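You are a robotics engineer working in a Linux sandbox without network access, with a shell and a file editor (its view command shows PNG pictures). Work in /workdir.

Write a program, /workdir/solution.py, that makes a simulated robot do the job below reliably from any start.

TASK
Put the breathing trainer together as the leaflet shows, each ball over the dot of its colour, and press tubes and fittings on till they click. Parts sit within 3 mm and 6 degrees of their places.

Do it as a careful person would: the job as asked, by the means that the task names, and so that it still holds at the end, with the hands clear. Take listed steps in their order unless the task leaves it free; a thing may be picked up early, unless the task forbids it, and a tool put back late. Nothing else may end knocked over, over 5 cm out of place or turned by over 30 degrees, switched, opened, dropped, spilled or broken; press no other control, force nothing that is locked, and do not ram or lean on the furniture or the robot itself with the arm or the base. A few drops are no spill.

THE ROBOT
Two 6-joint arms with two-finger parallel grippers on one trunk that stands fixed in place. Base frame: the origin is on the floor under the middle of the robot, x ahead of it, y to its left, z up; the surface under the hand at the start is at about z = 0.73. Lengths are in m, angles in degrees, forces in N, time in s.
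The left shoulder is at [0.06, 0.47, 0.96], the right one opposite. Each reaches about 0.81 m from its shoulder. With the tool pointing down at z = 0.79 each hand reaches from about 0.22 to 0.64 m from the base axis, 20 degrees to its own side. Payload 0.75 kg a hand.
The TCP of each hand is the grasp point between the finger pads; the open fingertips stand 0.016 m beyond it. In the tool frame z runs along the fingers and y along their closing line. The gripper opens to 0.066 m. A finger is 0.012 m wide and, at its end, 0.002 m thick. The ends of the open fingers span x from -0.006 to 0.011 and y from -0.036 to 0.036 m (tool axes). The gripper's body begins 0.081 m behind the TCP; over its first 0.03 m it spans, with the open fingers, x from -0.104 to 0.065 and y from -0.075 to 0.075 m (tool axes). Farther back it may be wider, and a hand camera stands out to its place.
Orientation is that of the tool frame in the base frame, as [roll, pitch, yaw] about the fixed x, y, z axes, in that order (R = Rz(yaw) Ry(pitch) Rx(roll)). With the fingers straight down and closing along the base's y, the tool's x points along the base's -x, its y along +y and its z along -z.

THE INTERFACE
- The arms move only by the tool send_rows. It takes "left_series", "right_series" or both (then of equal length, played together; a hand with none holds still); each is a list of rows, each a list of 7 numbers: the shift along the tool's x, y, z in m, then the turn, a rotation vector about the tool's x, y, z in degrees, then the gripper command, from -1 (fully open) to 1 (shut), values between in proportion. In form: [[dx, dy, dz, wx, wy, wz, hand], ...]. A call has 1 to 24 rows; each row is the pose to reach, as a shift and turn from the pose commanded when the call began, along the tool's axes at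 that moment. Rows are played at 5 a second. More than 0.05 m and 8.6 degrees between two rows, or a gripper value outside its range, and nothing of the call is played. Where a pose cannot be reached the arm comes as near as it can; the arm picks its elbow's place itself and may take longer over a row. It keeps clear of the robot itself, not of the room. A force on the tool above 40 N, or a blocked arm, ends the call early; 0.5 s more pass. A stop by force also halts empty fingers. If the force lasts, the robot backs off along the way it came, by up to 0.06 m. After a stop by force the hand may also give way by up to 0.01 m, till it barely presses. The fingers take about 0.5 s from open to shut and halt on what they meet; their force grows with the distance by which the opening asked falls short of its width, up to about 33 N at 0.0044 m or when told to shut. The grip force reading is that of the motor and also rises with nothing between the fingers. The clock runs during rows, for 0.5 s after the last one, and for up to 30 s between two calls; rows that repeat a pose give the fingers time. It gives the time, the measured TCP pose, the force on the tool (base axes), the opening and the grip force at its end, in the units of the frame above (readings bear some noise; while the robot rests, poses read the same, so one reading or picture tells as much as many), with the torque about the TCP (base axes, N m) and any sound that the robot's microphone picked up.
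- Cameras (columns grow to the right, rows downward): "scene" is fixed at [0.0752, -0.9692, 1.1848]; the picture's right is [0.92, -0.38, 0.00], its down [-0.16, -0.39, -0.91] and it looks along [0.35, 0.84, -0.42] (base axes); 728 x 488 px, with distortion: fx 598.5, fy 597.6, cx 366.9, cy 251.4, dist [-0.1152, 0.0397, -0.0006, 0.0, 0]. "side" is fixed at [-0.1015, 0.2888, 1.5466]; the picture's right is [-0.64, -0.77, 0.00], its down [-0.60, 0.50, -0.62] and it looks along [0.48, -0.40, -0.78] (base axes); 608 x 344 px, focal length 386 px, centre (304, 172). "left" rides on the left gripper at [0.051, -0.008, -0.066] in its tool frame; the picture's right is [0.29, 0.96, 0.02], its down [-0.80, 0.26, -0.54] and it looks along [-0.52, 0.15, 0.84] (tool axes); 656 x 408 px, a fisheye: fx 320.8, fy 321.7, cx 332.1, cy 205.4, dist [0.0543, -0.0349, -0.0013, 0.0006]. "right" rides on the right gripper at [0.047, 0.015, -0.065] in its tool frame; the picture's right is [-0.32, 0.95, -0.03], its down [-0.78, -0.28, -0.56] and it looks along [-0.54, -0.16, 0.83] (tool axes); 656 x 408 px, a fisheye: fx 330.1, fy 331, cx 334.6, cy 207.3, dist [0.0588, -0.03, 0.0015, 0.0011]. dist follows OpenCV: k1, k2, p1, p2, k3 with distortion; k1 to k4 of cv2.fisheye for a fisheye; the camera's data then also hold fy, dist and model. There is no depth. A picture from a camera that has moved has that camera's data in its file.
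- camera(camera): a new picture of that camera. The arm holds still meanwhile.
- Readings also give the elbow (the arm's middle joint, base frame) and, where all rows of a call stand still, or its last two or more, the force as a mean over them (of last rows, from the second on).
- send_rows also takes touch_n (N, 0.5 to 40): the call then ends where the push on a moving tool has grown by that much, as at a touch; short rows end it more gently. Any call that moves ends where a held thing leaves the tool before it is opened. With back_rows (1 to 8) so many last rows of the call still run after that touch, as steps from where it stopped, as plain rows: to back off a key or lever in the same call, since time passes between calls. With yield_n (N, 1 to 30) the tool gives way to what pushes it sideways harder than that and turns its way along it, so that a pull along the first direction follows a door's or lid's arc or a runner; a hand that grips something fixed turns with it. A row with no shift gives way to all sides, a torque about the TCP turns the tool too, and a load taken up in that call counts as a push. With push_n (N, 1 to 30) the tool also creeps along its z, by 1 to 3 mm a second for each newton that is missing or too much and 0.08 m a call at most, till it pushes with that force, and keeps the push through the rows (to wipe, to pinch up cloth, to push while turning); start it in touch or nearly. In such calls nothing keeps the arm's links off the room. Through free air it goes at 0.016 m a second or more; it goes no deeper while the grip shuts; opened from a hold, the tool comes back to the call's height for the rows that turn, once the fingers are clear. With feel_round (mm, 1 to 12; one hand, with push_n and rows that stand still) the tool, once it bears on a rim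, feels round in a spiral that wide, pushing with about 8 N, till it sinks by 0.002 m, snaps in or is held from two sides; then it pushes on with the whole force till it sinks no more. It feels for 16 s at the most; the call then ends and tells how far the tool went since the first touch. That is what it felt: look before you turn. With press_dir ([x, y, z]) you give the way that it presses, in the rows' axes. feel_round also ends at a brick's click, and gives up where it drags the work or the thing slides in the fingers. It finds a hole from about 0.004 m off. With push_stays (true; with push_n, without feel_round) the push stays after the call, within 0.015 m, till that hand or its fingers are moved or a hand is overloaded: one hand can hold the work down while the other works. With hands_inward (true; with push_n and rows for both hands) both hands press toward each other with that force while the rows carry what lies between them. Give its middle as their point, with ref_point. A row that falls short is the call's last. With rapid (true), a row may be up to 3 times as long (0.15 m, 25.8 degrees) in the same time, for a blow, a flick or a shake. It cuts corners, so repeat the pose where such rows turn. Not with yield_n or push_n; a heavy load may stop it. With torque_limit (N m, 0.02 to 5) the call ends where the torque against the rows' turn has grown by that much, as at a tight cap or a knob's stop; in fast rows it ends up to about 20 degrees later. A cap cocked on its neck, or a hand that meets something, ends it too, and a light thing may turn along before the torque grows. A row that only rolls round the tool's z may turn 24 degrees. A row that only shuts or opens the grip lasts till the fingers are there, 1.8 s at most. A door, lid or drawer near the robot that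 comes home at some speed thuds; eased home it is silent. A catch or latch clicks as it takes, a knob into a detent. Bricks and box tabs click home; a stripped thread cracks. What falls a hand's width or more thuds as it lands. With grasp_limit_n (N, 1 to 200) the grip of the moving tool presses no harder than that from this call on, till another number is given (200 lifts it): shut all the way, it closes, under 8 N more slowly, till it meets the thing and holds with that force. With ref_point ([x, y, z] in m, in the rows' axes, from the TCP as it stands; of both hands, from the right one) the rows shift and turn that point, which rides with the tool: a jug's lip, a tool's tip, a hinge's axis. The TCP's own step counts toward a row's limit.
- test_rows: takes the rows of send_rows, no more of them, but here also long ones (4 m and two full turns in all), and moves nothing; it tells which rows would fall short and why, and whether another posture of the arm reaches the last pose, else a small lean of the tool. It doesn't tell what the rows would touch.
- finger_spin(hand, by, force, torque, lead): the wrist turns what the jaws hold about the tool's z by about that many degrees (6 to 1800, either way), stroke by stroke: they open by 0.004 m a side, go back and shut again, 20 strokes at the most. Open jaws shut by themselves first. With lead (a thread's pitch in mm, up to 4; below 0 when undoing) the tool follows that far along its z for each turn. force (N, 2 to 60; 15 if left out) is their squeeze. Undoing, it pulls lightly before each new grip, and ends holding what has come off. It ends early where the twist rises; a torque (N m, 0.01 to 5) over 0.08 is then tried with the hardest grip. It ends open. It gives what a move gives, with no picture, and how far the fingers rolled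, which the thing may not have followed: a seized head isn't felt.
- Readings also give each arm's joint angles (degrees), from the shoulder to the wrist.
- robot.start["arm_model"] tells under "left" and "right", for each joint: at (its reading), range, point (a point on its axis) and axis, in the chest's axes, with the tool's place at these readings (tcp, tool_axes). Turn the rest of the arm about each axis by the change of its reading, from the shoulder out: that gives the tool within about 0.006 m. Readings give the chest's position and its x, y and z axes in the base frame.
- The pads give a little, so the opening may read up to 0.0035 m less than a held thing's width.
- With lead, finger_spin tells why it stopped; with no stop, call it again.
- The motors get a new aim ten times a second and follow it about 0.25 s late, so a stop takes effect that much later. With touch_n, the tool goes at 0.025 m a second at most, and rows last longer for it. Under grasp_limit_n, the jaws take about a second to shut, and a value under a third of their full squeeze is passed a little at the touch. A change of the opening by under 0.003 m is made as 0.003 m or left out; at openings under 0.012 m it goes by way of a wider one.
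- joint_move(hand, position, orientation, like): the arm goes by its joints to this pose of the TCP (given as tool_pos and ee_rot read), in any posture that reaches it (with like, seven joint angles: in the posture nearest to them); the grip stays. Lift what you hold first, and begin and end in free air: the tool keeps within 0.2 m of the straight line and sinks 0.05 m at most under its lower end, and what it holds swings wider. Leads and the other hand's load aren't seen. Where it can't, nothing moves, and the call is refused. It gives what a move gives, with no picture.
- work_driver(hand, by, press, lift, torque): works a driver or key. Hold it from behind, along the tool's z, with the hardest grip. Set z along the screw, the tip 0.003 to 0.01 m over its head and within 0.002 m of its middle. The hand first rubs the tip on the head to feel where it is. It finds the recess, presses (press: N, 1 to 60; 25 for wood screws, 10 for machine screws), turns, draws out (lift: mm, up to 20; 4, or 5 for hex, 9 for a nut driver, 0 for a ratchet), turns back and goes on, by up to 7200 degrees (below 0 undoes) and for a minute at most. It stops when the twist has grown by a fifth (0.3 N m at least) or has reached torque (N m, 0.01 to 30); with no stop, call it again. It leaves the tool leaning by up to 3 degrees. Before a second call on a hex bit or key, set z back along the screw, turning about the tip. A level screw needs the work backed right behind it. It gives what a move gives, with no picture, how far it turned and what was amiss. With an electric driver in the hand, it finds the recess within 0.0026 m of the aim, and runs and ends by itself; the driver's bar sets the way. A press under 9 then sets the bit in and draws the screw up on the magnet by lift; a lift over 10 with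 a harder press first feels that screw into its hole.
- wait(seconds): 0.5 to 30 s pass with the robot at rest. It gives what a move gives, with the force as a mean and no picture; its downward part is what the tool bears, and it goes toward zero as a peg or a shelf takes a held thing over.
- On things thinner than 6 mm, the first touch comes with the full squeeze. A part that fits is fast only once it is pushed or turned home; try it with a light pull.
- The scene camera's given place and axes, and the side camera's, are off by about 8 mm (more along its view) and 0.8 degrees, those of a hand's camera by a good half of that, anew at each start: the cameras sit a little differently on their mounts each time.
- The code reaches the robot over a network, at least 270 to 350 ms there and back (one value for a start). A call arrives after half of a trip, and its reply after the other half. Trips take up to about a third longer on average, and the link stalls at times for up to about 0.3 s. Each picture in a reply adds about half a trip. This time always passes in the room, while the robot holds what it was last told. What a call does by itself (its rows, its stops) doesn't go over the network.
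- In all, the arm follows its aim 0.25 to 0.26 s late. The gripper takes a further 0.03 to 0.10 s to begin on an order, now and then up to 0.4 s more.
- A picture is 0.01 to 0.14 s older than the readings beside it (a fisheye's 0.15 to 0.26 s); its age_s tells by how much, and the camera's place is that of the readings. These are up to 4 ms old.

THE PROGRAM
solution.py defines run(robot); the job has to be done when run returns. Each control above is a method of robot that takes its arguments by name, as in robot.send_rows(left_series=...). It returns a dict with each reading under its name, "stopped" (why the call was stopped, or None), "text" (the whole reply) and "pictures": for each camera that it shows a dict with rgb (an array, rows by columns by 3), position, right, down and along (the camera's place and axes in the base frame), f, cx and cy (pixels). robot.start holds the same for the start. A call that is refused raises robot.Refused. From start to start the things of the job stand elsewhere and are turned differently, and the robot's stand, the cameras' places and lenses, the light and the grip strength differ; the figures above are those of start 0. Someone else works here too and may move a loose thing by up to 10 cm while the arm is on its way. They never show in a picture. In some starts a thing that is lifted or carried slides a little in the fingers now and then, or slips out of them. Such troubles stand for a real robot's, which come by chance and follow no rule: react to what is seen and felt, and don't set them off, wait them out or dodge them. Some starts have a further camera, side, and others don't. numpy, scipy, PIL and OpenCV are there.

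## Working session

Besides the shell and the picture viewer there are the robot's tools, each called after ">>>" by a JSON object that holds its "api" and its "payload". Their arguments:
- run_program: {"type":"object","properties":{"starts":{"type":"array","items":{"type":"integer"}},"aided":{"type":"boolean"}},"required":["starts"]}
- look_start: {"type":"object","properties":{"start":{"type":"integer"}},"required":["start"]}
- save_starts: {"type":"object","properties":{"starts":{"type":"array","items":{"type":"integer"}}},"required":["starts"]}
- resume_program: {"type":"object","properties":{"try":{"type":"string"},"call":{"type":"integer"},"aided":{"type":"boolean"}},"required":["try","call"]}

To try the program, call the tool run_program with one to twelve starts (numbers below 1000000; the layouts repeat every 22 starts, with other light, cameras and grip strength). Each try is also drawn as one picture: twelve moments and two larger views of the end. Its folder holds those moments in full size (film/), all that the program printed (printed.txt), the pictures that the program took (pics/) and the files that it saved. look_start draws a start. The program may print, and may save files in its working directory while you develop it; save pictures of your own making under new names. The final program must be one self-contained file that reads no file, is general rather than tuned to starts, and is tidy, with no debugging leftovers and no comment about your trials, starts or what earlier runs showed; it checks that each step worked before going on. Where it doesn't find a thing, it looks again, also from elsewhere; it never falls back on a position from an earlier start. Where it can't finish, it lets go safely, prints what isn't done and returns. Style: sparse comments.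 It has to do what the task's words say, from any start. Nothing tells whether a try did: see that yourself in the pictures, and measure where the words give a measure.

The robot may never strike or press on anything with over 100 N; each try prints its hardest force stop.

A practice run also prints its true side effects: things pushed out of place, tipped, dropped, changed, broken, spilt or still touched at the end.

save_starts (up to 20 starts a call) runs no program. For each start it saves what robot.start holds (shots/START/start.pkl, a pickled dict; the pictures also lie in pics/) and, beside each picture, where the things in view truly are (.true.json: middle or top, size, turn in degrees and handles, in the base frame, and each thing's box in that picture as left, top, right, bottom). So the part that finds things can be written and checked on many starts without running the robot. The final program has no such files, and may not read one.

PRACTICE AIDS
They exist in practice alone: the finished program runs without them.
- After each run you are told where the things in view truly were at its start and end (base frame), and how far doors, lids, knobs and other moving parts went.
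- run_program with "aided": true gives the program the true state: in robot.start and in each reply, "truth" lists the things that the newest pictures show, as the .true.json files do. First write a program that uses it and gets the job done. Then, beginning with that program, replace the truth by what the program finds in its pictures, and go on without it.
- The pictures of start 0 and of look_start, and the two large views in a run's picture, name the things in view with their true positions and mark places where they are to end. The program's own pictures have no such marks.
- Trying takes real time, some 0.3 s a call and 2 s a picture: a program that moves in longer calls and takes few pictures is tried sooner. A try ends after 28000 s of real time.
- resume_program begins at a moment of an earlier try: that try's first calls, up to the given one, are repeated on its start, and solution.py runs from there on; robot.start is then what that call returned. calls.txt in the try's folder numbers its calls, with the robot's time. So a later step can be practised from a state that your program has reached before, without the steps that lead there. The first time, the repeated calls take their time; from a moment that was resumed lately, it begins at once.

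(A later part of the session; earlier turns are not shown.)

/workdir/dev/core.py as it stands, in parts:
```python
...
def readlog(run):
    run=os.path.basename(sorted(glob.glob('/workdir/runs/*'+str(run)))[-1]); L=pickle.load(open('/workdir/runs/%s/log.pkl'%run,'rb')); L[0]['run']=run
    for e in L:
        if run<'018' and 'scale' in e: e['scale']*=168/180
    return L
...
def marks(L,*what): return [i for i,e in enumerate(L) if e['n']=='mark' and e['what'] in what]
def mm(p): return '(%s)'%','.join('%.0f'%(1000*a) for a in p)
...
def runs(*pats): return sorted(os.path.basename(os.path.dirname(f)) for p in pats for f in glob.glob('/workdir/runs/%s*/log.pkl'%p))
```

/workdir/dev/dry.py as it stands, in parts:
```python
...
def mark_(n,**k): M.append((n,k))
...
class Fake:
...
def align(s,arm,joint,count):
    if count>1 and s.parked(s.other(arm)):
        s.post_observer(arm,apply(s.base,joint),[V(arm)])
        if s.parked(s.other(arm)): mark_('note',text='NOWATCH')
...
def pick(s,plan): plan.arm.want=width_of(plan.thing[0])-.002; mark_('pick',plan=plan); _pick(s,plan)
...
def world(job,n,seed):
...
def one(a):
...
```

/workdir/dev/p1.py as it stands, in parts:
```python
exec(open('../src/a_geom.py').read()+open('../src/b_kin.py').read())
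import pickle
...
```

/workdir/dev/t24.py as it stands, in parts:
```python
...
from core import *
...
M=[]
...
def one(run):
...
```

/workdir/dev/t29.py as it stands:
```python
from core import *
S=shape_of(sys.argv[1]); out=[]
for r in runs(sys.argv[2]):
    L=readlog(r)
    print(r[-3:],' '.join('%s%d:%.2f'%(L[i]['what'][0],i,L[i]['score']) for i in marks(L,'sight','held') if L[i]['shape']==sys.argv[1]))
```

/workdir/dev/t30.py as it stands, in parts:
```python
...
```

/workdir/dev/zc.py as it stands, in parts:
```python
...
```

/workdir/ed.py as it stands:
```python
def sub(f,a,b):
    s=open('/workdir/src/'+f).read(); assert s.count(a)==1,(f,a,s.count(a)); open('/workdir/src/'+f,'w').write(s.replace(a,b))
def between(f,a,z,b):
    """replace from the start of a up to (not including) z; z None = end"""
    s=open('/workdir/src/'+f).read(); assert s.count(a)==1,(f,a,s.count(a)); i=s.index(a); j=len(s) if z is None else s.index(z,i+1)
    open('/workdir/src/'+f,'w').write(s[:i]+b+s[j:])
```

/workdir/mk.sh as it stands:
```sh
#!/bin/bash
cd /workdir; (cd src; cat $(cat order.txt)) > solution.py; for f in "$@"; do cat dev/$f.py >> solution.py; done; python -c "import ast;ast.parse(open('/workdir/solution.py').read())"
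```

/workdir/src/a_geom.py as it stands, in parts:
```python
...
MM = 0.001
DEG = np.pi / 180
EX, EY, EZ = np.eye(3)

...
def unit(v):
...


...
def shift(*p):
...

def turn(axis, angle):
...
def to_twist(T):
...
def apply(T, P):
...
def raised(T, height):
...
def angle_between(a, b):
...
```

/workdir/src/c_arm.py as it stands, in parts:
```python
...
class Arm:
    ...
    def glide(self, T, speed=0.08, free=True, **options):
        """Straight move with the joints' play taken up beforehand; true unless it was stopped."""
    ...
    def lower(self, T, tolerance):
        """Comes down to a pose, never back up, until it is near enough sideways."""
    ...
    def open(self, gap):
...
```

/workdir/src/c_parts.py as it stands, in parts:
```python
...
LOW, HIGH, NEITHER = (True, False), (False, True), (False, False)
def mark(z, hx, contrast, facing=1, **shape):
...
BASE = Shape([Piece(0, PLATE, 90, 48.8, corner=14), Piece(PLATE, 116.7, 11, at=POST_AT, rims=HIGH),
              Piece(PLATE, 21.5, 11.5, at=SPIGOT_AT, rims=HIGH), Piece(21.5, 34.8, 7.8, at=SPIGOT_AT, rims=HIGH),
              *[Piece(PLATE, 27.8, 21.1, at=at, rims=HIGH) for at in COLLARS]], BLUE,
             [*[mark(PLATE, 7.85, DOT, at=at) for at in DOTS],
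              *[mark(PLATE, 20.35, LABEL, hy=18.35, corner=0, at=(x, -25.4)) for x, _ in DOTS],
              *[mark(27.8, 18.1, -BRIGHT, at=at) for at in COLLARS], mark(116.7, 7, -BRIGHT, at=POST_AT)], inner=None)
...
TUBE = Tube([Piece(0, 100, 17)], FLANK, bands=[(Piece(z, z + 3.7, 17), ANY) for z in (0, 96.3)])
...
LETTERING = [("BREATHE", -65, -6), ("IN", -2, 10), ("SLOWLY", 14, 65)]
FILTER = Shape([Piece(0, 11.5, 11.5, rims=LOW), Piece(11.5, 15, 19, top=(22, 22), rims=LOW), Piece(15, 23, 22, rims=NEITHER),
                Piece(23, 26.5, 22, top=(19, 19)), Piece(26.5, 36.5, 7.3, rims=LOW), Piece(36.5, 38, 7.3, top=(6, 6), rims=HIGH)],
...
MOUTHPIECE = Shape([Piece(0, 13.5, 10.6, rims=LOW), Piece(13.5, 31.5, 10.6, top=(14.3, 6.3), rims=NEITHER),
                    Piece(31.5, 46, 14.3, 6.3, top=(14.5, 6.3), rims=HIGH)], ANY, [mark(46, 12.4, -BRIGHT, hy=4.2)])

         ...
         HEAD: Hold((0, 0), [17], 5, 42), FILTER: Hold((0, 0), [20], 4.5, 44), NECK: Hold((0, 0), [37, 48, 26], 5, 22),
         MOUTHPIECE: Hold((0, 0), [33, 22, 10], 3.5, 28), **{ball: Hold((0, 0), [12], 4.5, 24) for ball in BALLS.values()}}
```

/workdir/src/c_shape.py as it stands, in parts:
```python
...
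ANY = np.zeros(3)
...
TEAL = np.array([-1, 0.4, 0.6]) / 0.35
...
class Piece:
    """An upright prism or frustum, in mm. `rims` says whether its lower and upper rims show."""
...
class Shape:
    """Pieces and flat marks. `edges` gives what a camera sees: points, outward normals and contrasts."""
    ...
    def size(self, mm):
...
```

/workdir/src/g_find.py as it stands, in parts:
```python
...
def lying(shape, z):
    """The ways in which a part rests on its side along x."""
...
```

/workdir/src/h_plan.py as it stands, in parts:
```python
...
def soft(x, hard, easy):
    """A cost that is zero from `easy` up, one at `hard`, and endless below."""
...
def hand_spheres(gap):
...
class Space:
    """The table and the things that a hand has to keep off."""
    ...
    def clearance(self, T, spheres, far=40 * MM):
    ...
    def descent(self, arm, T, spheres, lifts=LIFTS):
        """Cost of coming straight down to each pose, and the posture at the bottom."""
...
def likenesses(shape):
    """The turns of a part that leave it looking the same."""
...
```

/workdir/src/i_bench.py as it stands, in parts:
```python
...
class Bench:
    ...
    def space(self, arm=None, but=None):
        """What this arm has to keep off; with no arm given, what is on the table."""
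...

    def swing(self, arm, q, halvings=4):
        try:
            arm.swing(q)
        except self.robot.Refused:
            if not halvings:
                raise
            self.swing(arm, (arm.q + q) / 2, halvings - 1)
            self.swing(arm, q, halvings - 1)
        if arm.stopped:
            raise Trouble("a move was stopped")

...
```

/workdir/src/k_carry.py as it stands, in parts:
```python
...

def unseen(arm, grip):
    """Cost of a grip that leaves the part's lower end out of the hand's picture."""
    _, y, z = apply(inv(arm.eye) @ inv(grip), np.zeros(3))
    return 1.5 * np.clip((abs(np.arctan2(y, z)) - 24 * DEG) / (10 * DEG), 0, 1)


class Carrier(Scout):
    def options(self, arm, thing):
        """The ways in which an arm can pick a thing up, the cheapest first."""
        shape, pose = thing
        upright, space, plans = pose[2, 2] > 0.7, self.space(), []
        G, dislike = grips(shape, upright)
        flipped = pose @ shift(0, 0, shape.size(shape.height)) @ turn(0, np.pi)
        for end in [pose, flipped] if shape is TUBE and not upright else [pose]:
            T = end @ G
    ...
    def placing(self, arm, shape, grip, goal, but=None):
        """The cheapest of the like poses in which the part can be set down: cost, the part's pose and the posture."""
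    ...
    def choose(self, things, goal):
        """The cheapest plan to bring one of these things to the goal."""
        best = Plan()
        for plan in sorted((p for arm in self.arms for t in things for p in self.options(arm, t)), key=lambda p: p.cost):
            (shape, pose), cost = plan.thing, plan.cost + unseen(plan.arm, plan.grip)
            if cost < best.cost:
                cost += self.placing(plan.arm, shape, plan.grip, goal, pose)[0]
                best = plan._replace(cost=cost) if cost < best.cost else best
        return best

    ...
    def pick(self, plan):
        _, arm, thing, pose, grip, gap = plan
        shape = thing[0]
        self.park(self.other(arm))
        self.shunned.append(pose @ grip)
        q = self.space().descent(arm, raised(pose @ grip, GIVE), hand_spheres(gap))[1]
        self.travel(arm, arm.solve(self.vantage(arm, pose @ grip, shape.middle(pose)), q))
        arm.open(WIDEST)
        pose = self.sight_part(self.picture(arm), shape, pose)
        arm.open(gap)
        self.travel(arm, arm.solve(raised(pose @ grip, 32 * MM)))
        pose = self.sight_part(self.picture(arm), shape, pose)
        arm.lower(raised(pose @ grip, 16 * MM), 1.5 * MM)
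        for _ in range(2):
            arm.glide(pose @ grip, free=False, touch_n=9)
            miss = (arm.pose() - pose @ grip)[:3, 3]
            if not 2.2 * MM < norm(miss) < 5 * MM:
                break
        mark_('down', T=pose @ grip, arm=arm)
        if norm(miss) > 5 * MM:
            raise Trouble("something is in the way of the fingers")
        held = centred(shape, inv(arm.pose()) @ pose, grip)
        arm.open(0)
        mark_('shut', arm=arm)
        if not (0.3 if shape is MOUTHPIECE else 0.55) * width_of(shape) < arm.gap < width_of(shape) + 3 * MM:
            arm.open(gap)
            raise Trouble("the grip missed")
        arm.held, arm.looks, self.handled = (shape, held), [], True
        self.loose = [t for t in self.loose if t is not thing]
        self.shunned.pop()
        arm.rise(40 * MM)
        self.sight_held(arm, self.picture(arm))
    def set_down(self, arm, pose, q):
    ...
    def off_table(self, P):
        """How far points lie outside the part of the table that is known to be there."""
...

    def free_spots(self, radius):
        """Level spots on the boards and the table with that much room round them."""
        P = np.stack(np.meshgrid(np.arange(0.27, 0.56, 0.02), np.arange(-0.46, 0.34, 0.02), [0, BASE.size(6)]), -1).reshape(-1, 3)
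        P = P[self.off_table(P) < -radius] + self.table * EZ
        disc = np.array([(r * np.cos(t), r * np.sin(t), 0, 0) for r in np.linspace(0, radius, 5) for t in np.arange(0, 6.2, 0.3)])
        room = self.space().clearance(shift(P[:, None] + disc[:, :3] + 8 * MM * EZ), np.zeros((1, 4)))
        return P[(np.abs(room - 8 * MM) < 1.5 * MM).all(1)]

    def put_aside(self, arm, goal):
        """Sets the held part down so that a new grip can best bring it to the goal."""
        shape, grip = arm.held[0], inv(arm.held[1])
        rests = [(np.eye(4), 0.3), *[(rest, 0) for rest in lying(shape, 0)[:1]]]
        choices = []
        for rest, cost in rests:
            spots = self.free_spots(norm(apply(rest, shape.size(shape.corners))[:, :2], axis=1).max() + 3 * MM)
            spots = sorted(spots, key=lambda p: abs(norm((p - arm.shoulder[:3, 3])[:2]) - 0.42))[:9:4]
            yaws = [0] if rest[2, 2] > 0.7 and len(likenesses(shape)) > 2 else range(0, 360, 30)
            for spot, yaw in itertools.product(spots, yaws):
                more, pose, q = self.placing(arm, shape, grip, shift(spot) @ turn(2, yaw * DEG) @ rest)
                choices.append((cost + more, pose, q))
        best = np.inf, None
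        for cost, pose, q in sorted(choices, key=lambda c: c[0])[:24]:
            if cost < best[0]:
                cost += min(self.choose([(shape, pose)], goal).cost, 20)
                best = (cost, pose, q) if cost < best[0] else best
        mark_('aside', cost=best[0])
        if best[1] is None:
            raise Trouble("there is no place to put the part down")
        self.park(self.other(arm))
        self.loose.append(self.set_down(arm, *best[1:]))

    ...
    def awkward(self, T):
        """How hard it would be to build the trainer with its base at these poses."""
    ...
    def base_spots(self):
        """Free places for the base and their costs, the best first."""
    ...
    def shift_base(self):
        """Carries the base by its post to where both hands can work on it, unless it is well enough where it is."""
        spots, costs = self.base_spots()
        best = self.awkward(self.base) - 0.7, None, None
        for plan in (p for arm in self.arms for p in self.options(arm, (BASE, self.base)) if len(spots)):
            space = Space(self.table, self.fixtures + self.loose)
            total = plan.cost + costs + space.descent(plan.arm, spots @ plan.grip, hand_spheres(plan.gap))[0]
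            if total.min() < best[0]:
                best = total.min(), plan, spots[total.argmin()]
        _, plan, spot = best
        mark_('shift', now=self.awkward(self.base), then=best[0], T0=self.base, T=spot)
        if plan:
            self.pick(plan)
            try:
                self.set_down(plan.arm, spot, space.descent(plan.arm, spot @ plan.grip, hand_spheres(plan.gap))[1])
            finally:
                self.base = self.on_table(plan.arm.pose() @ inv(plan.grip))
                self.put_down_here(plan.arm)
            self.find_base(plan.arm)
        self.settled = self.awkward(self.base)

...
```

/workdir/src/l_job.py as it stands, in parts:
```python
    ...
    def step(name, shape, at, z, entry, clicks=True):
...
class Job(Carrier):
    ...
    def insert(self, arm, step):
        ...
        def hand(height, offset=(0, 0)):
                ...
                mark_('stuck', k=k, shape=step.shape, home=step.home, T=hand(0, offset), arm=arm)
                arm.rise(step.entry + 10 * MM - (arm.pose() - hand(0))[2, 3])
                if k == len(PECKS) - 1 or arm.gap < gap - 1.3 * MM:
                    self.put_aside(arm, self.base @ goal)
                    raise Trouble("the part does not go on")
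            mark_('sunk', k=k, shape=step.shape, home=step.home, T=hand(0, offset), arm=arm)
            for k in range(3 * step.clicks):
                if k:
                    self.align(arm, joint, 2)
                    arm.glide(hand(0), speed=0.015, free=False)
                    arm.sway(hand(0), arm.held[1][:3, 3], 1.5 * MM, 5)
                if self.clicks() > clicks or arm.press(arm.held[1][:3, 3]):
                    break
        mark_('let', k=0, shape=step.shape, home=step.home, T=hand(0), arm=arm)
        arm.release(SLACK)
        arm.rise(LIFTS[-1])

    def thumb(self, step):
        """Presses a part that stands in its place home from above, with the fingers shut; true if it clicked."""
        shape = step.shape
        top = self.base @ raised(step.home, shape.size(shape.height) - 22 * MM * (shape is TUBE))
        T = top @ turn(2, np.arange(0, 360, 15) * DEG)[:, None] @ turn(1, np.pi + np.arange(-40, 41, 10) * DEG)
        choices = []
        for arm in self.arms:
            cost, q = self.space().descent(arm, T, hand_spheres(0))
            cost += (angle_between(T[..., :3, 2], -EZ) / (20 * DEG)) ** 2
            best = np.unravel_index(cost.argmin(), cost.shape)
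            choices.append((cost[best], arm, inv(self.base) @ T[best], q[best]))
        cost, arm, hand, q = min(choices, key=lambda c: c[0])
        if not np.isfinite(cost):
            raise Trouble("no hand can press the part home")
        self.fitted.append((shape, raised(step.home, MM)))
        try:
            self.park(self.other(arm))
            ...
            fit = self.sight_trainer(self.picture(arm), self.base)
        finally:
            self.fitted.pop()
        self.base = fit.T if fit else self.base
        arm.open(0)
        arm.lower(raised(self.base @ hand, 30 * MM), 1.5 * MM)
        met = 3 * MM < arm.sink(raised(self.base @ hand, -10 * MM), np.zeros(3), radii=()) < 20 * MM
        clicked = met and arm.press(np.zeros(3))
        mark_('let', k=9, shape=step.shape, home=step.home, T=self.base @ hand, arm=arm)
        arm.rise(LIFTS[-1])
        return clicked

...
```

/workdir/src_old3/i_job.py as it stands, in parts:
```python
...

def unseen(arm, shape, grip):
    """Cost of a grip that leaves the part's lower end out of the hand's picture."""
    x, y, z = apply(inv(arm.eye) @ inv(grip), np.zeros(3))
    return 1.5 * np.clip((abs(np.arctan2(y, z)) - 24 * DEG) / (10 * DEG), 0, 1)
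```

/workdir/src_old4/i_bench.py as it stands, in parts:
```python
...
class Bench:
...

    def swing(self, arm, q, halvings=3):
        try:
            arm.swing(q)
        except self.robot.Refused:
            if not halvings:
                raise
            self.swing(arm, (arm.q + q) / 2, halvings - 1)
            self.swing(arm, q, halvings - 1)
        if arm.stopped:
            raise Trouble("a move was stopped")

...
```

```bash
cd /workdir; cat > e1.py <<'E'
from ed import *
between('c_parts.py','FILTER = Shape','NECK = ','''FILTER = Shape([Piece(0, 11.5, 11.5, rims=LOW), Piece(11.5, 14.2, 19, top=(22, 22), rims=LOW), Piece(14.2, 23.4, 22, rims=LOW),
                Piece(23.4, 26.2, 22, top=(19, 19)), Piece(26.2, 36.2, 7.3, rims=NEITHER),
                Piece(36.2, 38, 7.3, top=(6, 6), rims=HIGH)], WHITE, [mark(38, 6, ANY)],
               [(Piece(16.3, 21.4, 22), TEAL), (Piece(26.2, 36.2, 7.3), ANY)], inner=None)
''')
sub('c_shape.py','BLUE = ','WHITE = np.array([0.4, 0.4, 0.7]) / 0.35\nBLUE = ')
E
python e1.py; cd dev; time OMP_NUM_THREADS=1 python t30.py FILTER "0" | tr '\n' ' '; python t29.py MOUTHPIECE 01[89] | grep s
```

```text
110 | 58/29 t2/0 112 | 54/23 t2/0 114 | 54/21 t3/0 116 | 53/26 t0/0 118 | 54/26 t0/0 120 | 53/25 t0/0 221 | 59/25 t1/0 223 | 55/25 t1/0 225 | 60/30 t1/0 227 | 64/27 t1/0 229 | 58/25 t3/0 019_start231 233 | 46/24 t11/15 235 | 48/26 t1/0 237 | 57/23 t1/0 222 s866:0.72 s871:0.72 h880:0.42 h886:0.58 h892:0.60 h919:0.64 h957:0.34
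225 s831:0.68 s836:0.69 h845:0.55 h849:0.59 h859:0.63 h882:0.62
226 s1004:0.65 s1009:0.74 h1018:0.64 h1024:0.78 h1030:0.77
227 s1378:0.70 s1383:0.56 h1392:0.59 h1398:0.58 s1408:0.61 s1413:0.78 h1423:0.70 h1428:0.82 h1434:0.75
228 s754:0.43 s759:0.37 h768:0.36 h774:0.38 h780:0.48
230 s748:0.75 s753:0.78 h762:0.68 h767:0.78 h773:0.76
233 s736:0.78 s741:0.79 h750:0.67 h756:0.67 h762:0.68
234 s822:0.70 s827:0.68 h836:0.63 h841:0.80 h847:0.80 h874:0.38 h895:0.43 h928:0.58 s970:0.79 s975:0.77 h984:0.70 h990:0.71 s1002:0.76 s1007:0.79 h1016:0.65 h1021:0.75 h1027:0.78
real	1m38.479s
user	3m1.215s
sys	0m1.052s
```

```bash
cd /workdir/dev; time OMP_NUM_THREADS=1 python t30.py MOUTHPIECE "sh.contrast=ANY" "sh.contrast=WHITE" | tr '\n' ';'; python rep.py 019_start234 marks,truth 815 1000 | cut -c1-190 | grep -v "^[0-9]* base" | head -60
```

```text
110 | 72/52 t95/97 | 70/29 t95/97;112 | 73/47 t97/97 | 69/36 t97/97;114 | 69/49 t104/106 | 66/32 t104/106;116 | 68/55 t96/97 | 64/36 t97/97;118 | 72/53 t89/87 | 71/41 t89/87;120 | 78/51 t95/97 | 77/27 t95/97;221 | 72/51 t96/97 | 72/35 t96/97;223 | 74/52 t95/97 | 72/39 t95/97;225 | 70/54 t98/97 | 69/38 t98/97;227 | 73/54 t96/97 | 79/32 t98/97;229 | 69/57 t96/97 | 64/35 t96/97;019_start231;233 | 80/54 t95/97 | 79/37 t95/97;235 | 64/52 t96/97 | 63/37 t96/97;237 | 56/51 t89/92 | 50/34 t89/92;815 choose 2.2
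822 sight r MOUTHPIECE 0.70 87.0 [0.1 0.1 0.2] [-0.4  0.9  0.6] MOUTHPIECE(282,-141,734) t95 y30
827 sight r MOUTHPIECE 0.68 71.0 [-0.5  0.3 -0.1] [-0.2  0.7  0.1] MOUTHPIECE(282,-140,733) t96 y30
830 down [0.3 0.7 0.7] lean 16
832 shut 24.0
833   TRUTH send_rows mouthpiece(283,-144,772) t97 y122
836 held r MOUTHPIECE 0.63 0.63 [ 0.1  0.2 -0.3] [ 0.2 -0.5 -0.3] 
837   TRUTH joint_move mouthpiece(304,-88,942) t103 y2
838   TRUTH joint_move mouthpiece(374,-78,904) t0 y-139
841 held r MOUTHPIECE 0.80 0.8 [-0.   0.  -0.1] [-0.3  0.2  0.1] 
843 joint r MOUTHPIECE [-0.   0.4 -0.2] [-0.2  0.   0.2] 72/80
844   TRUTH send_rows mouthpiece(372,-79,873) t0 y-141
847 held r MOUTHPIECE 0.80 0.8 [0. 0. 0.] [-0.6  0.1 -0.1] 
853 joint r MOUTHPIECE [ 0.3 -0.2  0.8] [ 0.1  0.1 -0.2] 71/80 30/40
854   TRUTH send_rows mouthpiece(372,-81,865) t0 y-141
857 peck 0 MOUTHPIECE [ 0.9 -0.3 12.4] lean 80
858   TRUTH send_rows mouthpiece(374,-79,860) t0 y-141
861   TRUTH send_rows mouthpiece(373,-79,857) t1 y-141
864 sunk 0 MOUTHPIECE [1.1 1.1 3.7] lean 81
866 force 9 [-0.4 -1.3  7.3] [ 0.   0.1 -0.1] 0
868 force 16 [-1.8 -1.  12.1] [-0.4 -0.3 -3.9] 0
870 force 22 [ 2.   2.3 12.4] [-0.7 -0.7 -9.8] 0
874 held r MOUTHPIECE 0.38 0.14 [ 7.6 -0.1  3.5] [  0.2 -22.9  -0.4] 
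879 joint r MOUTHPIECE [ 0.4 -0.1  0.5] [ 2.9  2.  -0.9] 16/30 3/37
880   TRUTH send_rows base(409,-38,791) t8 y46 seat(377,-47,763) t8 y-171 red(378,-44,783) t57 y-136 seat(438,16,753) t8 y36 yellow(408,-13,778) t36 y-180 seat(407,-15,758) t8 y12 green(439,
881   TRUTH send_rows base(413,-46,782) t1 y51 seat(383,-54,754) t2 y-165 red(383,-55,777) t90 y-165 seat(439,15,754) t1 y39 yellow(412,-21,775) t49 y-164 seat(411,-20,754) t1 y15 green(439,
882   TRUTH send_rows base(414,-47,779) t0 y50 seat(383,-53,750) t0 y-159 red(383,-53,771) t113 y-155 seat(440,15,750) t0 y37 yellow(412,-19,771) t50 y-154 seat(412,-19,750) t0 y12 green(440
883 force 9 [-2.5 -2.1 13.7] [-0.3  0.1  0.2] 0
885 force 16 [-3.7 -1.7 18.7] [-0.4  0.1 -0.3] 0
887 force 22 [-6.1 -2.5 22.3] [-1.6  1.  -1.6] 0
889 force 26 [-4.8 -2.5 29.1] [-2.3  0.9 -2.2] 0
890   TRUTH send_rows mouthpiece(393,-92,874) t15 y-141
891 force 30 [-4.1 -1.8 32.4] [-2.3  0.9 -2.6] 0
895 held r MOUTHPIECE 0.43 0.43 [ 0.1  0.1 -0.2] [ 0.1  1.5 -0.2] 
908 attempt mouthpiece 1 the base is no longer there ['insert', 'align']
909   TRUTH send_rows mouthpiece(395,-92,919) t15 y-140
910   TRUTH joint_move mouthpiece(370,-529,1073) t91 y-101
921 aside 20.1
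923   TRUTH joint_move mouthpiece(356,-527,1104) t97 y-101
924   TRUTH joint_move mouthpiece(345,44,894) t78 y90
925   TRUTH joint_move mouthpiece(332,17,771) t83 y90
928 held r MOUTHPIECE 0.58 0.58 [ 1.4 -0.1 -2.9] [ 2.1 10.2  0.6] 
929   TRUTH send_rows mouthpiece(331,17,745) t93 y90
930   TRUTH send_rows mouthpiece(334,20,734) t93 y90
931   TRUTH send_rows mouthpiece(335,19,731) t97 y90
933 attempt mouthpiece 2 the place is out of reach with this grip ['insert', 'approach']
964 stock MOUTHPIECE(334,23,734) t94 y0
965 choose inf
970 sight l MOUTHPIECE 0.79 52.0 [ 0.6 -0.9  0.5] [ 0.2  0.4 -0.6] MOUTHPIECE(335,22,734) t95 y0
975 sight l MOUTHPIECE 0.77 52.0 [ 0.1 -0.3 -0.1] [0.3 0.7 0.1] MOUTHPIECE(335,22,734) t95 y0
978 down [-0.9 -0.1 -0.2] lean 5
980 shut 19.5
981   TRUTH send_rows mouthpiece(336,18,771) t97 y91
984 held l MOUTHPIECE 0.70 0.7 [ 0.  -0.2 -0.2] [-0.8 -0.9 -0.7] 
985 aside 1.9
986   TRUTH joint_move mouthpiece(342,46,845) t109 y-164
987   TRUTH joint_move mouthpiece(330,78,766) t97 y-60
990 held l MOUTHPIECE 0.71 0.71 [ 0. -0.  0.] [-1.2  0.2 -0.4] 
991   TRUTH send_rows mouthpiece(331,78,746) t98 y-60
992   TRUTH send_rows mouthpiece(331,78,732) t98 y-60
real	0m50.681s
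user	1m36.826s
sys	0m1.100s
```

```bash
cd /workdir; python - <<'E'
from ed import *
sub('c_parts.py','rims=HIGH)], ANY, [mark(46','rims=HIGH)], WHITE, [mark(46')
E
cd dev; cat > pr.py <<'E'
# python pr.py RUNPREFIX : presses
from core import *
for r in runs(*sys.argv[1:]):
    L=readlog(r); out=r[-3:]; F=[]; k=0
    for i in marks(L,'force','let','sunk'):
        m=L[i]
        if m['what']=='sunk': k=m['k']
        if m['what']=='force': F.append(m)
        if m['what']=='let' and m['shape'] in('TUBE','HEAD','FILTER','NECK','MOUTHPIECE'):
            n=sum(f['F']==9 for f in F); out+=' %s%s%s:'%(m['shape'][0].lower() if m['k']==9 else m['shape'][0],'k%d'%k if k else '','x%d'%n if n>1 else '')
            out+='%d/%.0f%s@%d'%(F[-1]['F'],-1e3*F[-1]['off'][2],'' if F[-1]['clicks'] else '!',angle_between(m['pose'][:3,2],-EZ)/DEG) if F else '-'; F=[]; k=0
    print(out)
E
python pr.py 018 019
```

```text
220 T:22/1@60 T:27/1@60 T:27/1@69
221 T:27/2@39
222 Tk1:22/1@52 Tk3:27/1@52 Tk1:22/1@40 H:27/2@0 F:22/2@7 N:22/1@63 Mk1x2:22/3@93
223
224 T:22/1@59
225 Tk3:22/1@60 T:22/1@70 T:22/1@69 H:27/2@0 F:27/1@9 N:16/1@70 Mk1:22/5@69
226 T:22/1@58 Tk1:26/2@51 Tk6:30/2@45 H:22/2@0 F:26/1@10 N:22/2@61 M:22/5@69
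227 Tx3:36/2!@47 t:- Tk4:22/1@43 T:16/1@50 T:30/1@0 H:33/1@0 F:9/1@8 N:- M:22/3@70
228 T:26/3@19 T:22/2@59 T:22/2@70 H:30/2@0 F:22/1@8 N:22/2@61 M:22/3@40
229 T:26/1@59 T:22/1@60 T:22/1@60
230 T:26/1@60 T:30/1@60 T:22/1@60 H:33/2@9 F:26/1@8 N:22/2@71 M:22/5@60
231
232 T:22/1@19 T:26/1@70 T:22/3@51
233 T:22/2@59 T:22/2@41 T:22/3@59 H:26/3@0 F:30/2@10 N:22/1@70 M:26/5@62
234 T:22/1@70 T:22/2@40 T:26/2@60 H:22/3@9 F:22/2@8 N:22/1@70 Mx3:16/4@60
235 T:26/1@60 T:22/2@57 T:22/1@48
236 Tx3:36/2!@43 t:30/2@0
237 Tk4:26/2@44 Tk1:22/1@59 T:30/1@67
```

```bash
cd /workdir/dev; cat > t32.py <<'E'
from core import *
for r in runs('018','019'):
    L=readlog(r)
    for i in marks(L,'sunk'):
        m=L[i]
        if m['shape']=='MOUTHPIECE':
            G=inv(m['held']); F=[L[k] for k in range(i,i+16) if L[k].get('what')=='force']
            print(r[-3:],'gap %.1f'%(m['gap']*1e3),'tip',mm(G[:3,3]),'z',G[:3,2],'x',G[:3,0],' '.join('%.0f:%.1f'%(f['force'][2],f['off'][2]*1e3) for f in F))
E
python t32.py; python rep.py 019_start227 marks,truth 330 470 | cut -c1-170 | grep -v "^[0-9]* base" | grep -v force | head -50
```

```text
222 gap 26.2 tip (0,-4,32) z [ 0.04 -0.99 -0.1 ] x [-0.   -0.1   0.99] 9:0.0 13:-0.9 17:-1.3 22:-1.3 26:-1.5 28:-1.5
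334 joint r TUBE [-0.2 -0.2  0.1] [-0.1 -0.2  0.1] 45/168 27/106
335   TRUTH send_rows base(324,-160,790) t0 y26 seat(333,-133,760) t0 y-82 seat(375,-112,760) t0 y122 seat(291,-153,760) t0 y158 tube(285,-155,823) t9 y65
338 peck 2 TUBE [ 1.9  0.4 28.7] lean 34
340   TRUTH send_rows seat(330,-134,760) t0 y-81 seat(372,-113,760) t0 y123 tube(282,-157,823) t8 y66
342   TRUTH send_rows base(321,-161,790) t0 y27 seat(288,-154,760) t0 y159
344 stuck 2 TUBE [ 0.1 -1.9 28.5] lean 36
345   TRUTH send_rows tube(280,-155,829) t8 y66
348 held r TUBE 0.32 0.32 [-1.9 -1.7  0.5] [ 0.8 -1.6  1.8] 
353 joint r TUBE [ 0.  -0.3  0. ] [-0.  -0.4 -0.1] 61/168 26/118
354   TRUTH send_rows base(314,-165,790) t0 y29 seat(322,-138,760) t0 y-79 seat(363,-115,760) t0 y125 seat(281,-159,760) t0 y161 tube(273,-164,823) t6 y70
357 peck 3 TUBE [ 0.6 -0.3 26. ] lean 37
363 stuck 3 TUBE [-0.3 -1.7 26. ] lean 37
364   TRUTH send_rows tube(271,-166,828) t6 y71
367 held r TUBE 0.37 0.24 [ -6.4  -0.4 -16.3] [ -1.  -12.3  -0.1] 
372 joint r TUBE [-0.2 -0.1 -0.6] [0.2 0.1 0. ] 66/163 20/121
373   TRUTH send_rows base(288,-181,790) t0 y35 seat(331,-126,760) t0 y131 seat(255,-179,760) t0 y167 tube(254,-179,824) t16 y75
376 peck 4 TUBE [ 1.6 -0.2 28.4] lean 49
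380   TRUTH send_rows seat(328,-127,760) t0 y132 seat(252,-181,760) t0 y167
382 stuck 4 TUBE [ 0.1 -1.9 28.3] lean 50
383   TRUTH send_rows tube(251,-181,828) t16 y75
386 held r TUBE 0.37 0.22 [-13.7  -0.1  -0.1] [-0.7 -3.4 -0.2] 
391 joint r TUBE [ 0.   0.4 -0. ] [ 0.  -0.1 -0.4] 69/167 21/92
392   TRUTH send_rows base(285,-183,790) t0 y37 tube(254,-186,834) t19 y83
394 peck 5 TUBE [-0.6 -0.2 24.3] lean 53
395   TRUTH send_rows tube(253,-185,825) t18 y83
401 stuck 5 TUBE [-0.8 -1.2 15.5] lean 53
402   TRUTH send_rows tube(253,-187,840) t19 y83
405 held r TUBE 0.39 0.39 [-1.3  0.1 -0.1] [-0.9 -0.9 -0.6] 
410 joint r TUBE [ 0.3  0.2 -0. ] [ 0.1 -0.1 -0.3] 68/168 20/89
411   TRUTH send_rows tube(255,-189,835) t19 y83
412 peck 6 TUBE [ 0.1  0.4 25.5] lean 53
413   TRUTH send_rows tube(255,-190,830) t19 y83
414   TRUTH send_rows seat(325,-128,760) t0 y132 tube(255,-190,824) t20 y84
420 stuck 6 TUBE [-0.2 -1.5 14.3] lean 54
421   TRUTH send_rows tube(255,-190,843) t20 y83
422 aside 0.6
423 REFUSED it found no way there; nothing moved
424 REFUSED it found no way there; nothing moved
425 REFUSED it found no way there; nothing moved
426 REFUSED it found no way there; nothing moved
427 REFUSED it found no way there; nothing moved
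428 attempt tube for the red ball 1 it found no way there; nothing moved ['insert', 'put_aside', 'park', 'travel', 'swing', 'swing', 'swing', 'swing', 'swing', 'swing', '
429   TRUTH send_rows tube(254,-189,887) t20 y83
430   TRUTH joint_move tube(394,-538,1062) t43 y33
439 REFUSED it found no way there; nothing moved
440   TRUTH joint_move tube(509,-405,962) t37 y152
441 REFUSED it found no way there; nothing moved
442 REFUSED it found no way there; nothing moved
443   TRUTH joint_move tube(495,-329,940) t29 y-173
444   TRUTH joint_move tube(450,-250,916) t22 y-137Traceback (most recent call last):
  File "/workdir/dev/t32.py", line 7, in <module>
    G=inv(m['held']); F=[L[k] for k in range(i,i+16) if L[k].get('what')=='force']
                                                        ~^^^
IndexError: list index out of range
```

```bash
cd /workdir/dev; sed -i 's/F=\[L\[k\] for k in range(i,i+16) if L\[k\].get/F=[e for e in L[i:i+16] if e.get/' t32.py; python t32.py
```

```text
222 gap 26.2 tip (0,-4,32) z [ 0.04 -0.99 -0.1 ] x [-0.   -0.1   0.99] 9:0.0 13:-0.9 17:-1.3 22:-1.3 26:-1.5 28:-1.5
225 gap 24.3 tip (0,-3,19) z [-0.03 -0.94 -0.35] x [ 0.   -0.35  0.94] 10:-0.3 14:-1.5 15:-5.1
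226 gap 19.8 tip (-0,-4,8) z [-0.04 -0.94 -0.34] x [-0.   -0.34  0.94] 10:0.0 14:-0.7 15:-4.6
227 gap 27.7 tip (0,-4,32) z [ 0.02 -0.94 -0.35] x [-0.01 -0.35  0.94] 9:-0.0 12:-0.4 11:-2.6
228 gap 14.4 tip (-0,-10,28) z [-0.08 -0.63 -0.77] x [-0.05  0.78 -0.63] 10:-0.1 14:-0.2 15:-3.2
230 gap 27.1 tip (0,-4,31) z [-0.   -0.86 -0.51] x [ 0.02 -0.51  0.86] 10:-0.3 13:-1.0 15:-5.1
233 gap 25.8 tip (0,-3,30) z [ 0.01 -0.88 -0.48] x [ 0.02  0.48 -0.88] 10:-0.1 15:-0.8 16:-2.8 20:-4.9
234 gap 23.7 tip (0,-3,21) z [ 0.02 -0.99 -0.17] x [-0.01 -0.17  0.99] 7:-0.1 12:-3.9 12:-9.8
234 gap 26.1 tip (0,-3,31) z [ 0.03 -0.87 -0.5 ] x [ 0.03 -0.5   0.87] 8:-0.0 10:-4.1
```

```bash
cd /workdir; cat > e1.py <<'E'
from ed import *
sub('c_parts.py','[33, 22, 10]','[35, 9]')
sub('i_bench.py','''            if not halvings:
                raise
            self.swing(arm, (arm.q + q) / 2, halvings - 1)
            self.swing(arm, q, halvings - 1)
''','''            if halvings:
                self.swing(arm, (arm.q + q) / 2, halvings - 1)
                self.swing(arm, q, halvings - 1)
            else:
                arm.glide(arm.pose(q))
''')
sub('i_bench.py','halvings=4','halvings=3')
between('k_carry.py','def unseen','class Carrier','''def unseen(arm, shape, grip):
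    """Cost of a grip that leaves the part's lower end out of the hand's picture, or shows a tube end on."""
    _, y, z = apply(inv(arm.eye) @ inv(grip), np.zeros(3))
    end_on = np.clip((42 * MM - norm((grip @ arm.eye)[:2, 3])) / (15 * MM), 0, 1) * (shape is TUBE)
    return 1.5 * np.clip((abs(np.arctan2(y, z)) - 24 * DEG) / (10 * DEG), 0, 1) + end_on


''')
sub('k_carry.py','unseen(plan.arm, plan.grip)','unseen(plan.arm, plan.thing[0], plan.grip)')
between('k_carry.py','    def free_spots','        best = np.inf, None','''    def free_spots(self, shape, rest):
        """Level spots on the boards and the table with room for a part that lies like this."""
        P = np.stack(np.meshgrid(np.arange(0.27, 0.56, 0.02), np.arange(-0.46, 0.34, 0.02), [0, BASE.size(6)]), -1).reshape(-1, 3)
        rim = apply(rest, shape.size(shape.corners)) * [1, 1, 0]
        rim = rim[ConvexHull(rim[:, :2]).vertices[::2]]
        rim = np.r_[rim, (rim + np.roll(rim, 1, 0)) / 2]
        sole = np.concatenate([u * (rim + 4 * MM * unit(rim)) for u in (0.3, 0.65, 1)])
        P = P[self.off_table(P[:, None] + rim).max(1) < 0] + self.table * EZ
        room = self.space().clearance(shift(P[:, None] + sole + 8 * MM * EZ), np.zeros((1, 4)), 12 * MM)
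        return P[(np.abs(room - 8 * MM) < 1.5 * MM).all(1)]

    def put_aside(self, arm, goal):
        """Sets the held part down so that a new grip can best bring it to the goal."""
        shape, grip = arm.held[0], inv(arm.held[1])
        choices = []
        for rest, cost in [(np.eye(4), 0.3), *[(rest, 0) for rest in lying(shape, 0)[:1]]]:
            for yaw in [0] if rest[2, 2] > 0.7 and len(likenesses(shape)) > 2 else range(0, 360, 30):
                T = turn(2, yaw * DEG) @ rest
                spots = sorted(self.free_spots(shape, T), key=lambda p: abs(norm((p - arm.shoulder[:3, 3])[:2]) - 0.42))
                for spot in spots[:9:4] + spots[20:150:40]:
                    more, pose, q = self.placing(arm, shape, grip, shift(spot) @ T)
                    choices.append((cost + more, pose, q))
''')
between('k_carry.py','''        for plan in (p for arm in self.arms for p in self.options(arm, (BASE''','''            finally:
                self.base = self.on_table''','''        space = Space(self.table, self.fixtures + self.loose)
        for plan in (p for arm in self.arms for p in self.options(arm, (BASE, self.base)) if len(spots)):
            cost, Q = space.descent(plan.arm, np.r_[[self.base], spots] @ plan.grip, hand_spheres(plan.gap))
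            halfway = plan.arm.pose((Q[0] + Q[1:]) / 2) @ inv(plan.grip)
            total = plan.cost + costs + cost[1:] + soft(-angle_between(halfway[:, :3, 2], EZ), -12 * DEG, -4 * DEG)
            if total.min() < best[0]:
                best = total.min(), plan, spots[total.argmin()], Q[1 + total.argmin()]
        _, plan, spot, q = best
        mark_('shift', now=self.awkward(self.base), then=best[0], T0=self.base, T=spot)
        if plan:
            self.pick(plan)
            try:
                self.set_down(plan.arm, spot, q)
''')
sub('k_carry.py','- 0.7, None, None','- 0.7, None, None, None')
sub('l_job.py','''                    self.align(arm, joint, 2)
                    arm.glide(hand(0)''','''                    self.align(arm, joint, 2)
                    if norm(to_twist(inv(arm.pose()) @ hand(0))[3:]) > 6 * DEG:
                        break
                    arm.glide(hand(0)''')
between('l_job.py','''        """Presses a part that stands in its place home''','''            cost += (angle_between(T[..., :3, 2], -EZ) / (20''','''        """Presses a part that stands in its place home with the fingertips, a tube from inside; true if it clicked."""
        shape = step.shape
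        gap, depth = (12 * MM, 13 * MM) if shape is TUBE else (0, 0)
        spins = np.arange(90, 450, 180 if shape is MOUTHPIECE else 15) * DEG
        top = self.base @ raised(step.home, shape.size(shape.height) - depth)
        T = top @ turn(2, spins)[:, None] @ turn(1, np.pi + np.arange(-40, 41, 10) * DEG)
        choices = []
        for arm in self.arms:
            cost, q = self.space().descent(arm, T, hand_spheres(gap))
''')
sub('l_job.py','''        arm.open(0)
        arm.lower(raised(self.base @ hand, 30''','''        arm.open(gap)
        arm.lower(raised(self.base @ hand, 30''')
sub('l_job.py','''T=self.base @ hand, arm=arm)
''','''T=self.base @ hand, arm=arm)
        arm.open(0)
''')
sub('a_geom.py','EX, EY, EZ = np.eye(3)','EX, _, EZ = np.eye(3)')
E
python e1.py; ./mk.sh log; python dev/lint.py; cd dev; time OMP_NUM_THREADS=1 python dry.py 0 | cut -c1-200
```

```text
unused local ramp command
unused local flanks j
unused local distance P
unused local thinned keep
unused local finger_hulls gap
unused local finger_hulls side
unused local scan layer
unused local lines eye
unused local adjust places
unused local lying z
unused local colour_at P
unused local colour_order views
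unused local refine spread
unused local refine reaches
unused local refine about
unused local hand_spheres gap
unused local hand_spheres ys
unused local route dice
unused local route u
unused local space but
unused local look_round point
unused local look_round distance
unused local facing thing
unused local facing distance
unused local take_stock screens
unused local find_base area
unused local sight_held slides
unused local fetch shape
unused globals {'LABEL', '_time', 'DOT', '_'}
unused attrs {'__getattr__', 'truth'}
unknown attrs {'name', 'grip', 'home', 'entry', 'shape', 'cost', 'thing', 'STEPS', 'CORNERS', '_replace'}
 0 v18 27.4 (0.33 -0.16 20)  S0.4 S0.7 S1.6 T1.3l6 T1.6l6 T2.3l7 r0.2 y0.2 g1.6 H0.0 F0.1 N3.7r10[A1.4]1.2r6 M1.6r7 n95 t16
 1 v18 0.7 (0.42 -0.03 19)  S0.8 S0.7 S0.7 T1.2l6 T2.3l6 T4.1l9[A1.3]1.3l6 r0.5 y0.4 g0.8 H0.2 F0.1 N1.6r4 M1.7r7 n91 t19
 2 v18 3.4 (0.36 -0.07 30)  S0.5 S0.6 S0.6 T1.2l6 T2.5l6 T3.0l6 r0.3 y0.5 g0.5 H0.0 F0.1 N1.3r8 M1.6r6 n90 t10
 3 v18 16.9 (0.41 -0.08 59)  S1.0 S0.8 S0.7 T1.2l6 T1.1l2 T5.8l9[A1.2]1.2l6 r1.0 y0.5 g0.6 H0.0 F0.1 N2.1r7 Minfr8[A1.9]1.8r7 n100 t23
 4 v18 1.5 (0.39 -0.02 30)  S0.4 S0.3 S0.3 T1.2l6 T1.3l6 T1.2l6 r0.3 y0.2 g0.4 H0.2 F0.1 N1.5r8 M1.4r6 n88 t8
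 5 v18 1.8 (0.34 -0.07 60)  S0.6 S0.3 S0.3 T1.2l6 T1.2l6 T1.2l6 r0.4 y0.2 g0.2 H0.0 F0.1 N3.3r6 M1.4r6 n94 t9
 6 v18 15.1 (0.37 -0.06 30)  S0.7 S0.5 S0.6 T1.6l7 T2.4l7 T4.1l8[A1.2]1.2l6 r0.4 y0.5 g0.4 H0.5 F0.1 N1.3r8 M2.2r7 n91 t17
 7 v18 14.4 (0.31 -0.06 80)  S0.3 S0.2 S0.6 T1.2l3 T2.0l6 T2.5l5 r0.3 y0.3 g0.1 H0.0 F0.2 N4.5r9[A1.2]1.1r6 M3.3r5 n100 t12
 8 v18 10.6 (0.32 -0.08 30)  S0.7 S0.4 S0.4 T1.0l2 T1.3l6 T1.4l7 r0.3 y0.2 g0.5 H0.0 F0.1 N1.2r6 M3.5r10[A1.7]1.6r7 n96 t15
 9 v18 0.1 (0.40 -0.03 35)  S0.6 S0.4 S0.4 T1.2l6 T1.5l7 T2.1l6 r0.4 y0.4 g0.3 H0.1 F0.1 N1.5r7 M3.5r10[A1.9]1.6r7 n88 t15
10 v18 22.1 (0.37 -0.04 109)  S0.6 S0.3 S0.1 T1.2l6 T1.7l7 T2.0l7 r0.7 y0.2 g0.1 H0.0 F0.2 N1.6r7 M2.0r7 n89 t8
11 v18 12.3 (0.41 -0.11 30)  S0.7 S1.0 S1.2 T1.2l6 T1.5l6 T2.6l5 r1.0 y0.1 g1.0 H0.0 F0.1 N1.2r6 M1.6r7 n92 t9
12 v18 27.6 (0.32 -0.15 20)  S0.4 S1.1 S1.2 T1.1r2 T1.2r6 T3.4l7 r0.5 y0.9 g0.5 H0.0 F0.1 N1.5r5 M3.0r7 n95 t10
13 v18 24.4 (0.34 -0.08 40)  S0.7 S0.5 S0.7 T1.2r7 T1.7l7 T2.2l7 r0.4 y0.4 g0.5 H0.0 F0.1 N1.5r5 M1.6r7 n92 t9
14 v18 16.6 (0.43 0.00 20)  S0.6 S0.4 S0.6 T1.3l7 T1.6l7 T2.0l7 r0.3 y0.4 g0.3 H0.4 F0.1 N1.2r6 M1.7r7 n90 t8
15 v18 1.4 (0.37 -0.04 30)  S0.5 S0.3 S0.3 T1.2l6 T1.2l6 T2.5l7 r0.4 y0.2 g0.5 H0.1 F0.1 N1.1r6 M1.8r5 n88 t9
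16 v18 21.2 (0.38 0.02 69)  S0.3 S0.1 S0.1 T1.2l6 T1.6l7 T2.5l7 r0.2 y0.1 g0.0 H1.0 F0.1 N1.5r7 M1.7r7 n90 t9
17 v18 9.9 (0.40 -0.01 40)  S0.4 S0.3 S0.3 T1.2l6 T1.8l6 T2.0l7 r0.3 y0.3 g0.2 H0.2 F0.1 N1.3r7 M1.6r7 n89 t9
18 v18 16.8 (0.39 -0.03 69)  S0.7 S0.4 S0.3 T1.2l6 T1.3l6 T1.9l7 r0.5 y0.4 g0.2 H0.1 F0.2 N1.4r6 M1.9r7 n92 t9
19 v18 3.8 (0.36 -0.06 30)  S0.7 S0.4 S0.5 T1.0l1 T1.2l6 T1.3l2 r0.5 y0.2 g0.3 H0.0 F0.1 N2.2r9 M1.7r7 n92 t10
20 v18 29.4 (0.49 -0.05 -127)  S2.2 S2.1 S2.7 T1.3l6 T2.1l7 T2.1l6 r1.5 y1.7 g0.8 H0.3 F2.0 N1.5r5 Minfr6[A2.3]1.9l9 n110 t18
21 v18 3.6 (0.44 -0.03 39)  S0.8 S0.7 S0.7 T1.2l6 T1.3l6 T3.6l9[A1.2]1.2l6 r0.4 y0.4 g0.4 H0.2 F0.1 N1.2r7 M1.6r6 n98 t17
real	2m22.785s
user	4m31.079s
sys	0m6.986s
```

```bash
cd /workdir/dev; cat > t33.py <<'E'
exec(open("dry.py").read().split("def one(")[0])
self=Job(Fake(20)); world(self,20,0)
spots, costs = self.base_spots(); print(costs[:5],len(spots)); space = Space(self.table, self.fixtures + self.loose)
for plan in (p for arm in self.arms for p in self.options(arm, (BASE, self.base))):
    cost, Q = space.descent(plan.arm, np.r_[[self.base], spots] @ plan.grip, hand_spheres(plan.gap))
    halfway = plan.arm.pose((Q[0] + Q[1:]) / 2) @ inv(plan.grip); t=angle_between(halfway[:, :3, 2], EZ)/DEG
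    k=(costs+cost[1:]).argmin(); print(plan.arm.side,'%.1f %.1f'%(plan.cost,(costs+cost[1:])[k]),'%.0f %.0f'%(t[k],np.nanmin(np.where(np.isfinite(cost[1:]),t,999))),(Q[0]/DEG).round(),(Q[k+1]/DEG).round())
E
python t33.py | head -30
```

```text
[0. 0. 0. 0. 0.] 120
left 0.9 inf nan 999 [-43.  52.  61. -12.  28.  17.] [nan nan nan nan nan nan]
left 0.9 inf nan 999 [-47.  52.  61.  14.  29. -20.] [nan nan nan nan nan nan]
left 0.9 inf nan 999 [ -40.   53.   59.  -31.   35. -133.] [nan nan nan nan nan nan]
left 0.9 inf nan 999 [-51.  54.  58.  31.  36. 131.] [nan nan nan nan nan nan]
left 0.9 inf nan 999 [-47.  51.  63.  14.  27. 159.] [nan nan nan nan nan nan]
left 1.0 inf nan 999 [-40.  54.  56. -29.  37.  45.] [nan nan nan nan nan nan]
left 1.0 inf nan 999 [-50.  54.  55.  30.  38. -47.] [nan nan nan nan nan nan]
left 1.1 inf nan 999 [ -43.   51.   64.  -13.   27. -162.] [nan nan nan nan nan nan]
left 1.3 inf nan 999 [-52.  52.  66.  56.  27. -73.] [nan nan nan nan nan nan]
left 1.3 inf nan 999 [-52.  51.  68.  58.  27. 104.] [nan nan nan nan nan nan]
left 1.3 inf nan 999 [-39.  51.  67. -56.  26.  72.] [nan nan nan nan nan nan]
left 1.4 inf nan 999 [ -37.   59.   47.  -37.   50. -116.] [nan nan nan nan nan nan]
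left 1.4 inf nan 999 [ -39.   51.   68.  -58.   25. -105.] [nan nan nan nan nan nan]
left 1.4 inf nan 999 [-44.  58.  44.  -5.  48.  11.] [nan nan nan nan nan nan]
left 1.4 inf nan 999 [-35.  57.  57. -56.  43. -98.] [nan nan nan nan nan nan]
left 1.4 inf nan 999 [-47.  58.  44.   6.  48. -12.] [nan nan nan nan nan nan]
left 1.4 inf nan 999 [-35.  57.  55. -55.  43.  80.] [nan nan nan nan nan nan]
left 1.4 inf nan 999 [-55.  57.  56.  56.  44.  98.] [nan nan nan nan nan nan]
left 1.5 inf nan 999 [-54.  60.  46.  37.  51. 116.] [nan nan nan nan nan nan]
left 1.5 inf nan 999 [-55.  58.  54.  54.  44. -81.] [nan nan nan nan nan nan]
left 1.6 inf nan 999 [-37.  60.  45. -36.  51.  62.] [nan nan nan nan nan nan]
left 1.7 inf nan 999 [-47.  56.  48.   7.  46. 167.] [nan nan nan nan nan nan]
left 1.7 inf nan 999 [-53.  60.  43.  36.  52. -63.] [nan nan nan nan nan nan]
left 1.9 inf nan 999 [ -44.   56.   48.   -6.   46. -169.] [nan nan nan nan nan nan]
left 2.0 inf nan 999 [-48.  49.  72.  40.  13. -46.] [nan nan nan nan nan nan]
left 2.1 inf nan 999 [-43.  49.  72. -36.  12.  41.] [nan nan nan nan nan nan]
left 2.1 inf nan 999 [-48.  49.  73.  44.  12. 129.] [nan nan nan nan nan nan]
left 2.2 inf nan 999 [ -43.   49.   74.  -41.   11. -134.] [nan nan nan nan nan nan]
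right 0.7 0.3 19 15 [45. 53. 54. -5. 43.  9.] [  53.   47.   65.   25.   85. -128.]
```

```bash
cd /workdir; python - <<'E'
from ed import *
sub('k_carry.py','-12 * DEG, -4 * DEG)','-35 * DEG, -4 * DEG)')
E
./mk.sh log; cd dev; OMP_NUM_THREADS=1 python dry.py 0 20 3 | cut -c1-200; OMP_NUM_THREADS=1 python t24.py 0 019 2>&1 | tail -15 | cut -c1-200
```

```text
20 v18 29.4 (0.35 -0.04 10)  S0.5 S0.4 S0.5 T1.2l6 T1.6l7 T1.3l6 r0.2 y0.4 g0.4 H0.1 F0.1 N1.4r5 M2.3r5 n87 t9
 3 v18 16.9 (0.41 -0.08 59)  S1.0 S0.8 S0.7 T1.2l6 T1.1l2 T5.8l9[A1.2]1.2l6 r1.0 y0.5 g0.6 H0.0 F0.1 N2.1r7 Minfr8[A1.9]1.8r7 n100 t25
445 0.24539325842696633
228 768 1 MOUTH [-1.2  0.3 11.2] 0.14 0.36 0.9
228 774 2 MOUTH [ 4.7  2.7 -4.2] 0.23 0.48 0.6
228 780 3 MOUTH [ 4.6  2.7 -3.8] 0.3 0.3 0.7
233 575 2 HEAD [-3.3 -1.2  3.4] 0.63 0.64 0.2
233 586 3 HEAD [-3.8 -1.4  4.1] 0.73 0.72 0.2
234 1027 3 MOUTH [-0.1  3.2 -4.4] 0.56 0.57 0.5
```

```bash
cd /workdir/dev; cat t24.py; python zc.py 3 480 p 228:759 228:768 228:774 d 228:759 228:768 234:1027
```

```text
# replay sight_held along each grip; argv[1] = size of a made-up first error (mm)
from core import *
from multiprocessing import Pool
np.set_printoptions(precision=1)
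M=[]
import core; core.mark_=lambda n,**k:M.append(k)
def one(run):
    L=readlog(run); G=gauge(L); out=[]; arm=None; rng=np.random.default_rng(1); amp=float(sys.argv[1])
    for i in marks(L,'held','shut'):
        m=L[i]
        if m['what']=='shut': arm=None; continue
        sh=shape_of(m['shape']); v=view_at(L,i); H=G@m['pose']
        if sh is BASE: continue
        if not arm:
            arm=v.arm; n=0; arm.held=sh,shift(unit(rng.normal(size=3)*[1,0,1])*amp*MM)@turn(1,rng.uniform(-1.5,1.5)*amp*DEG)@m['T0']
        t0=time.time(); Scout.sight_held(None,arm,v); t0=time.time()-t0; n+=1; t=true_at(L,i,sh,sh.middle(H@arm.held[1]))
        if t: e=(sh.middle(arm.held[1])-apply(inv(H),np.array(t['centre'])))*1000; out.append((run[-3:],i,n,m['shape'][:5],e,M[-1]['seen'],round(M[-1]['score'],2),round(t0,1)))
    return out
if __name__=='__main__':
    R=sum(Pool(2).map(one,runs(*sys.argv[2:])),[]); print(len(R),np.mean([r[-1] for r in R]))
    for r in R:
        if norm(r[4])>4.5: print(*r)
```

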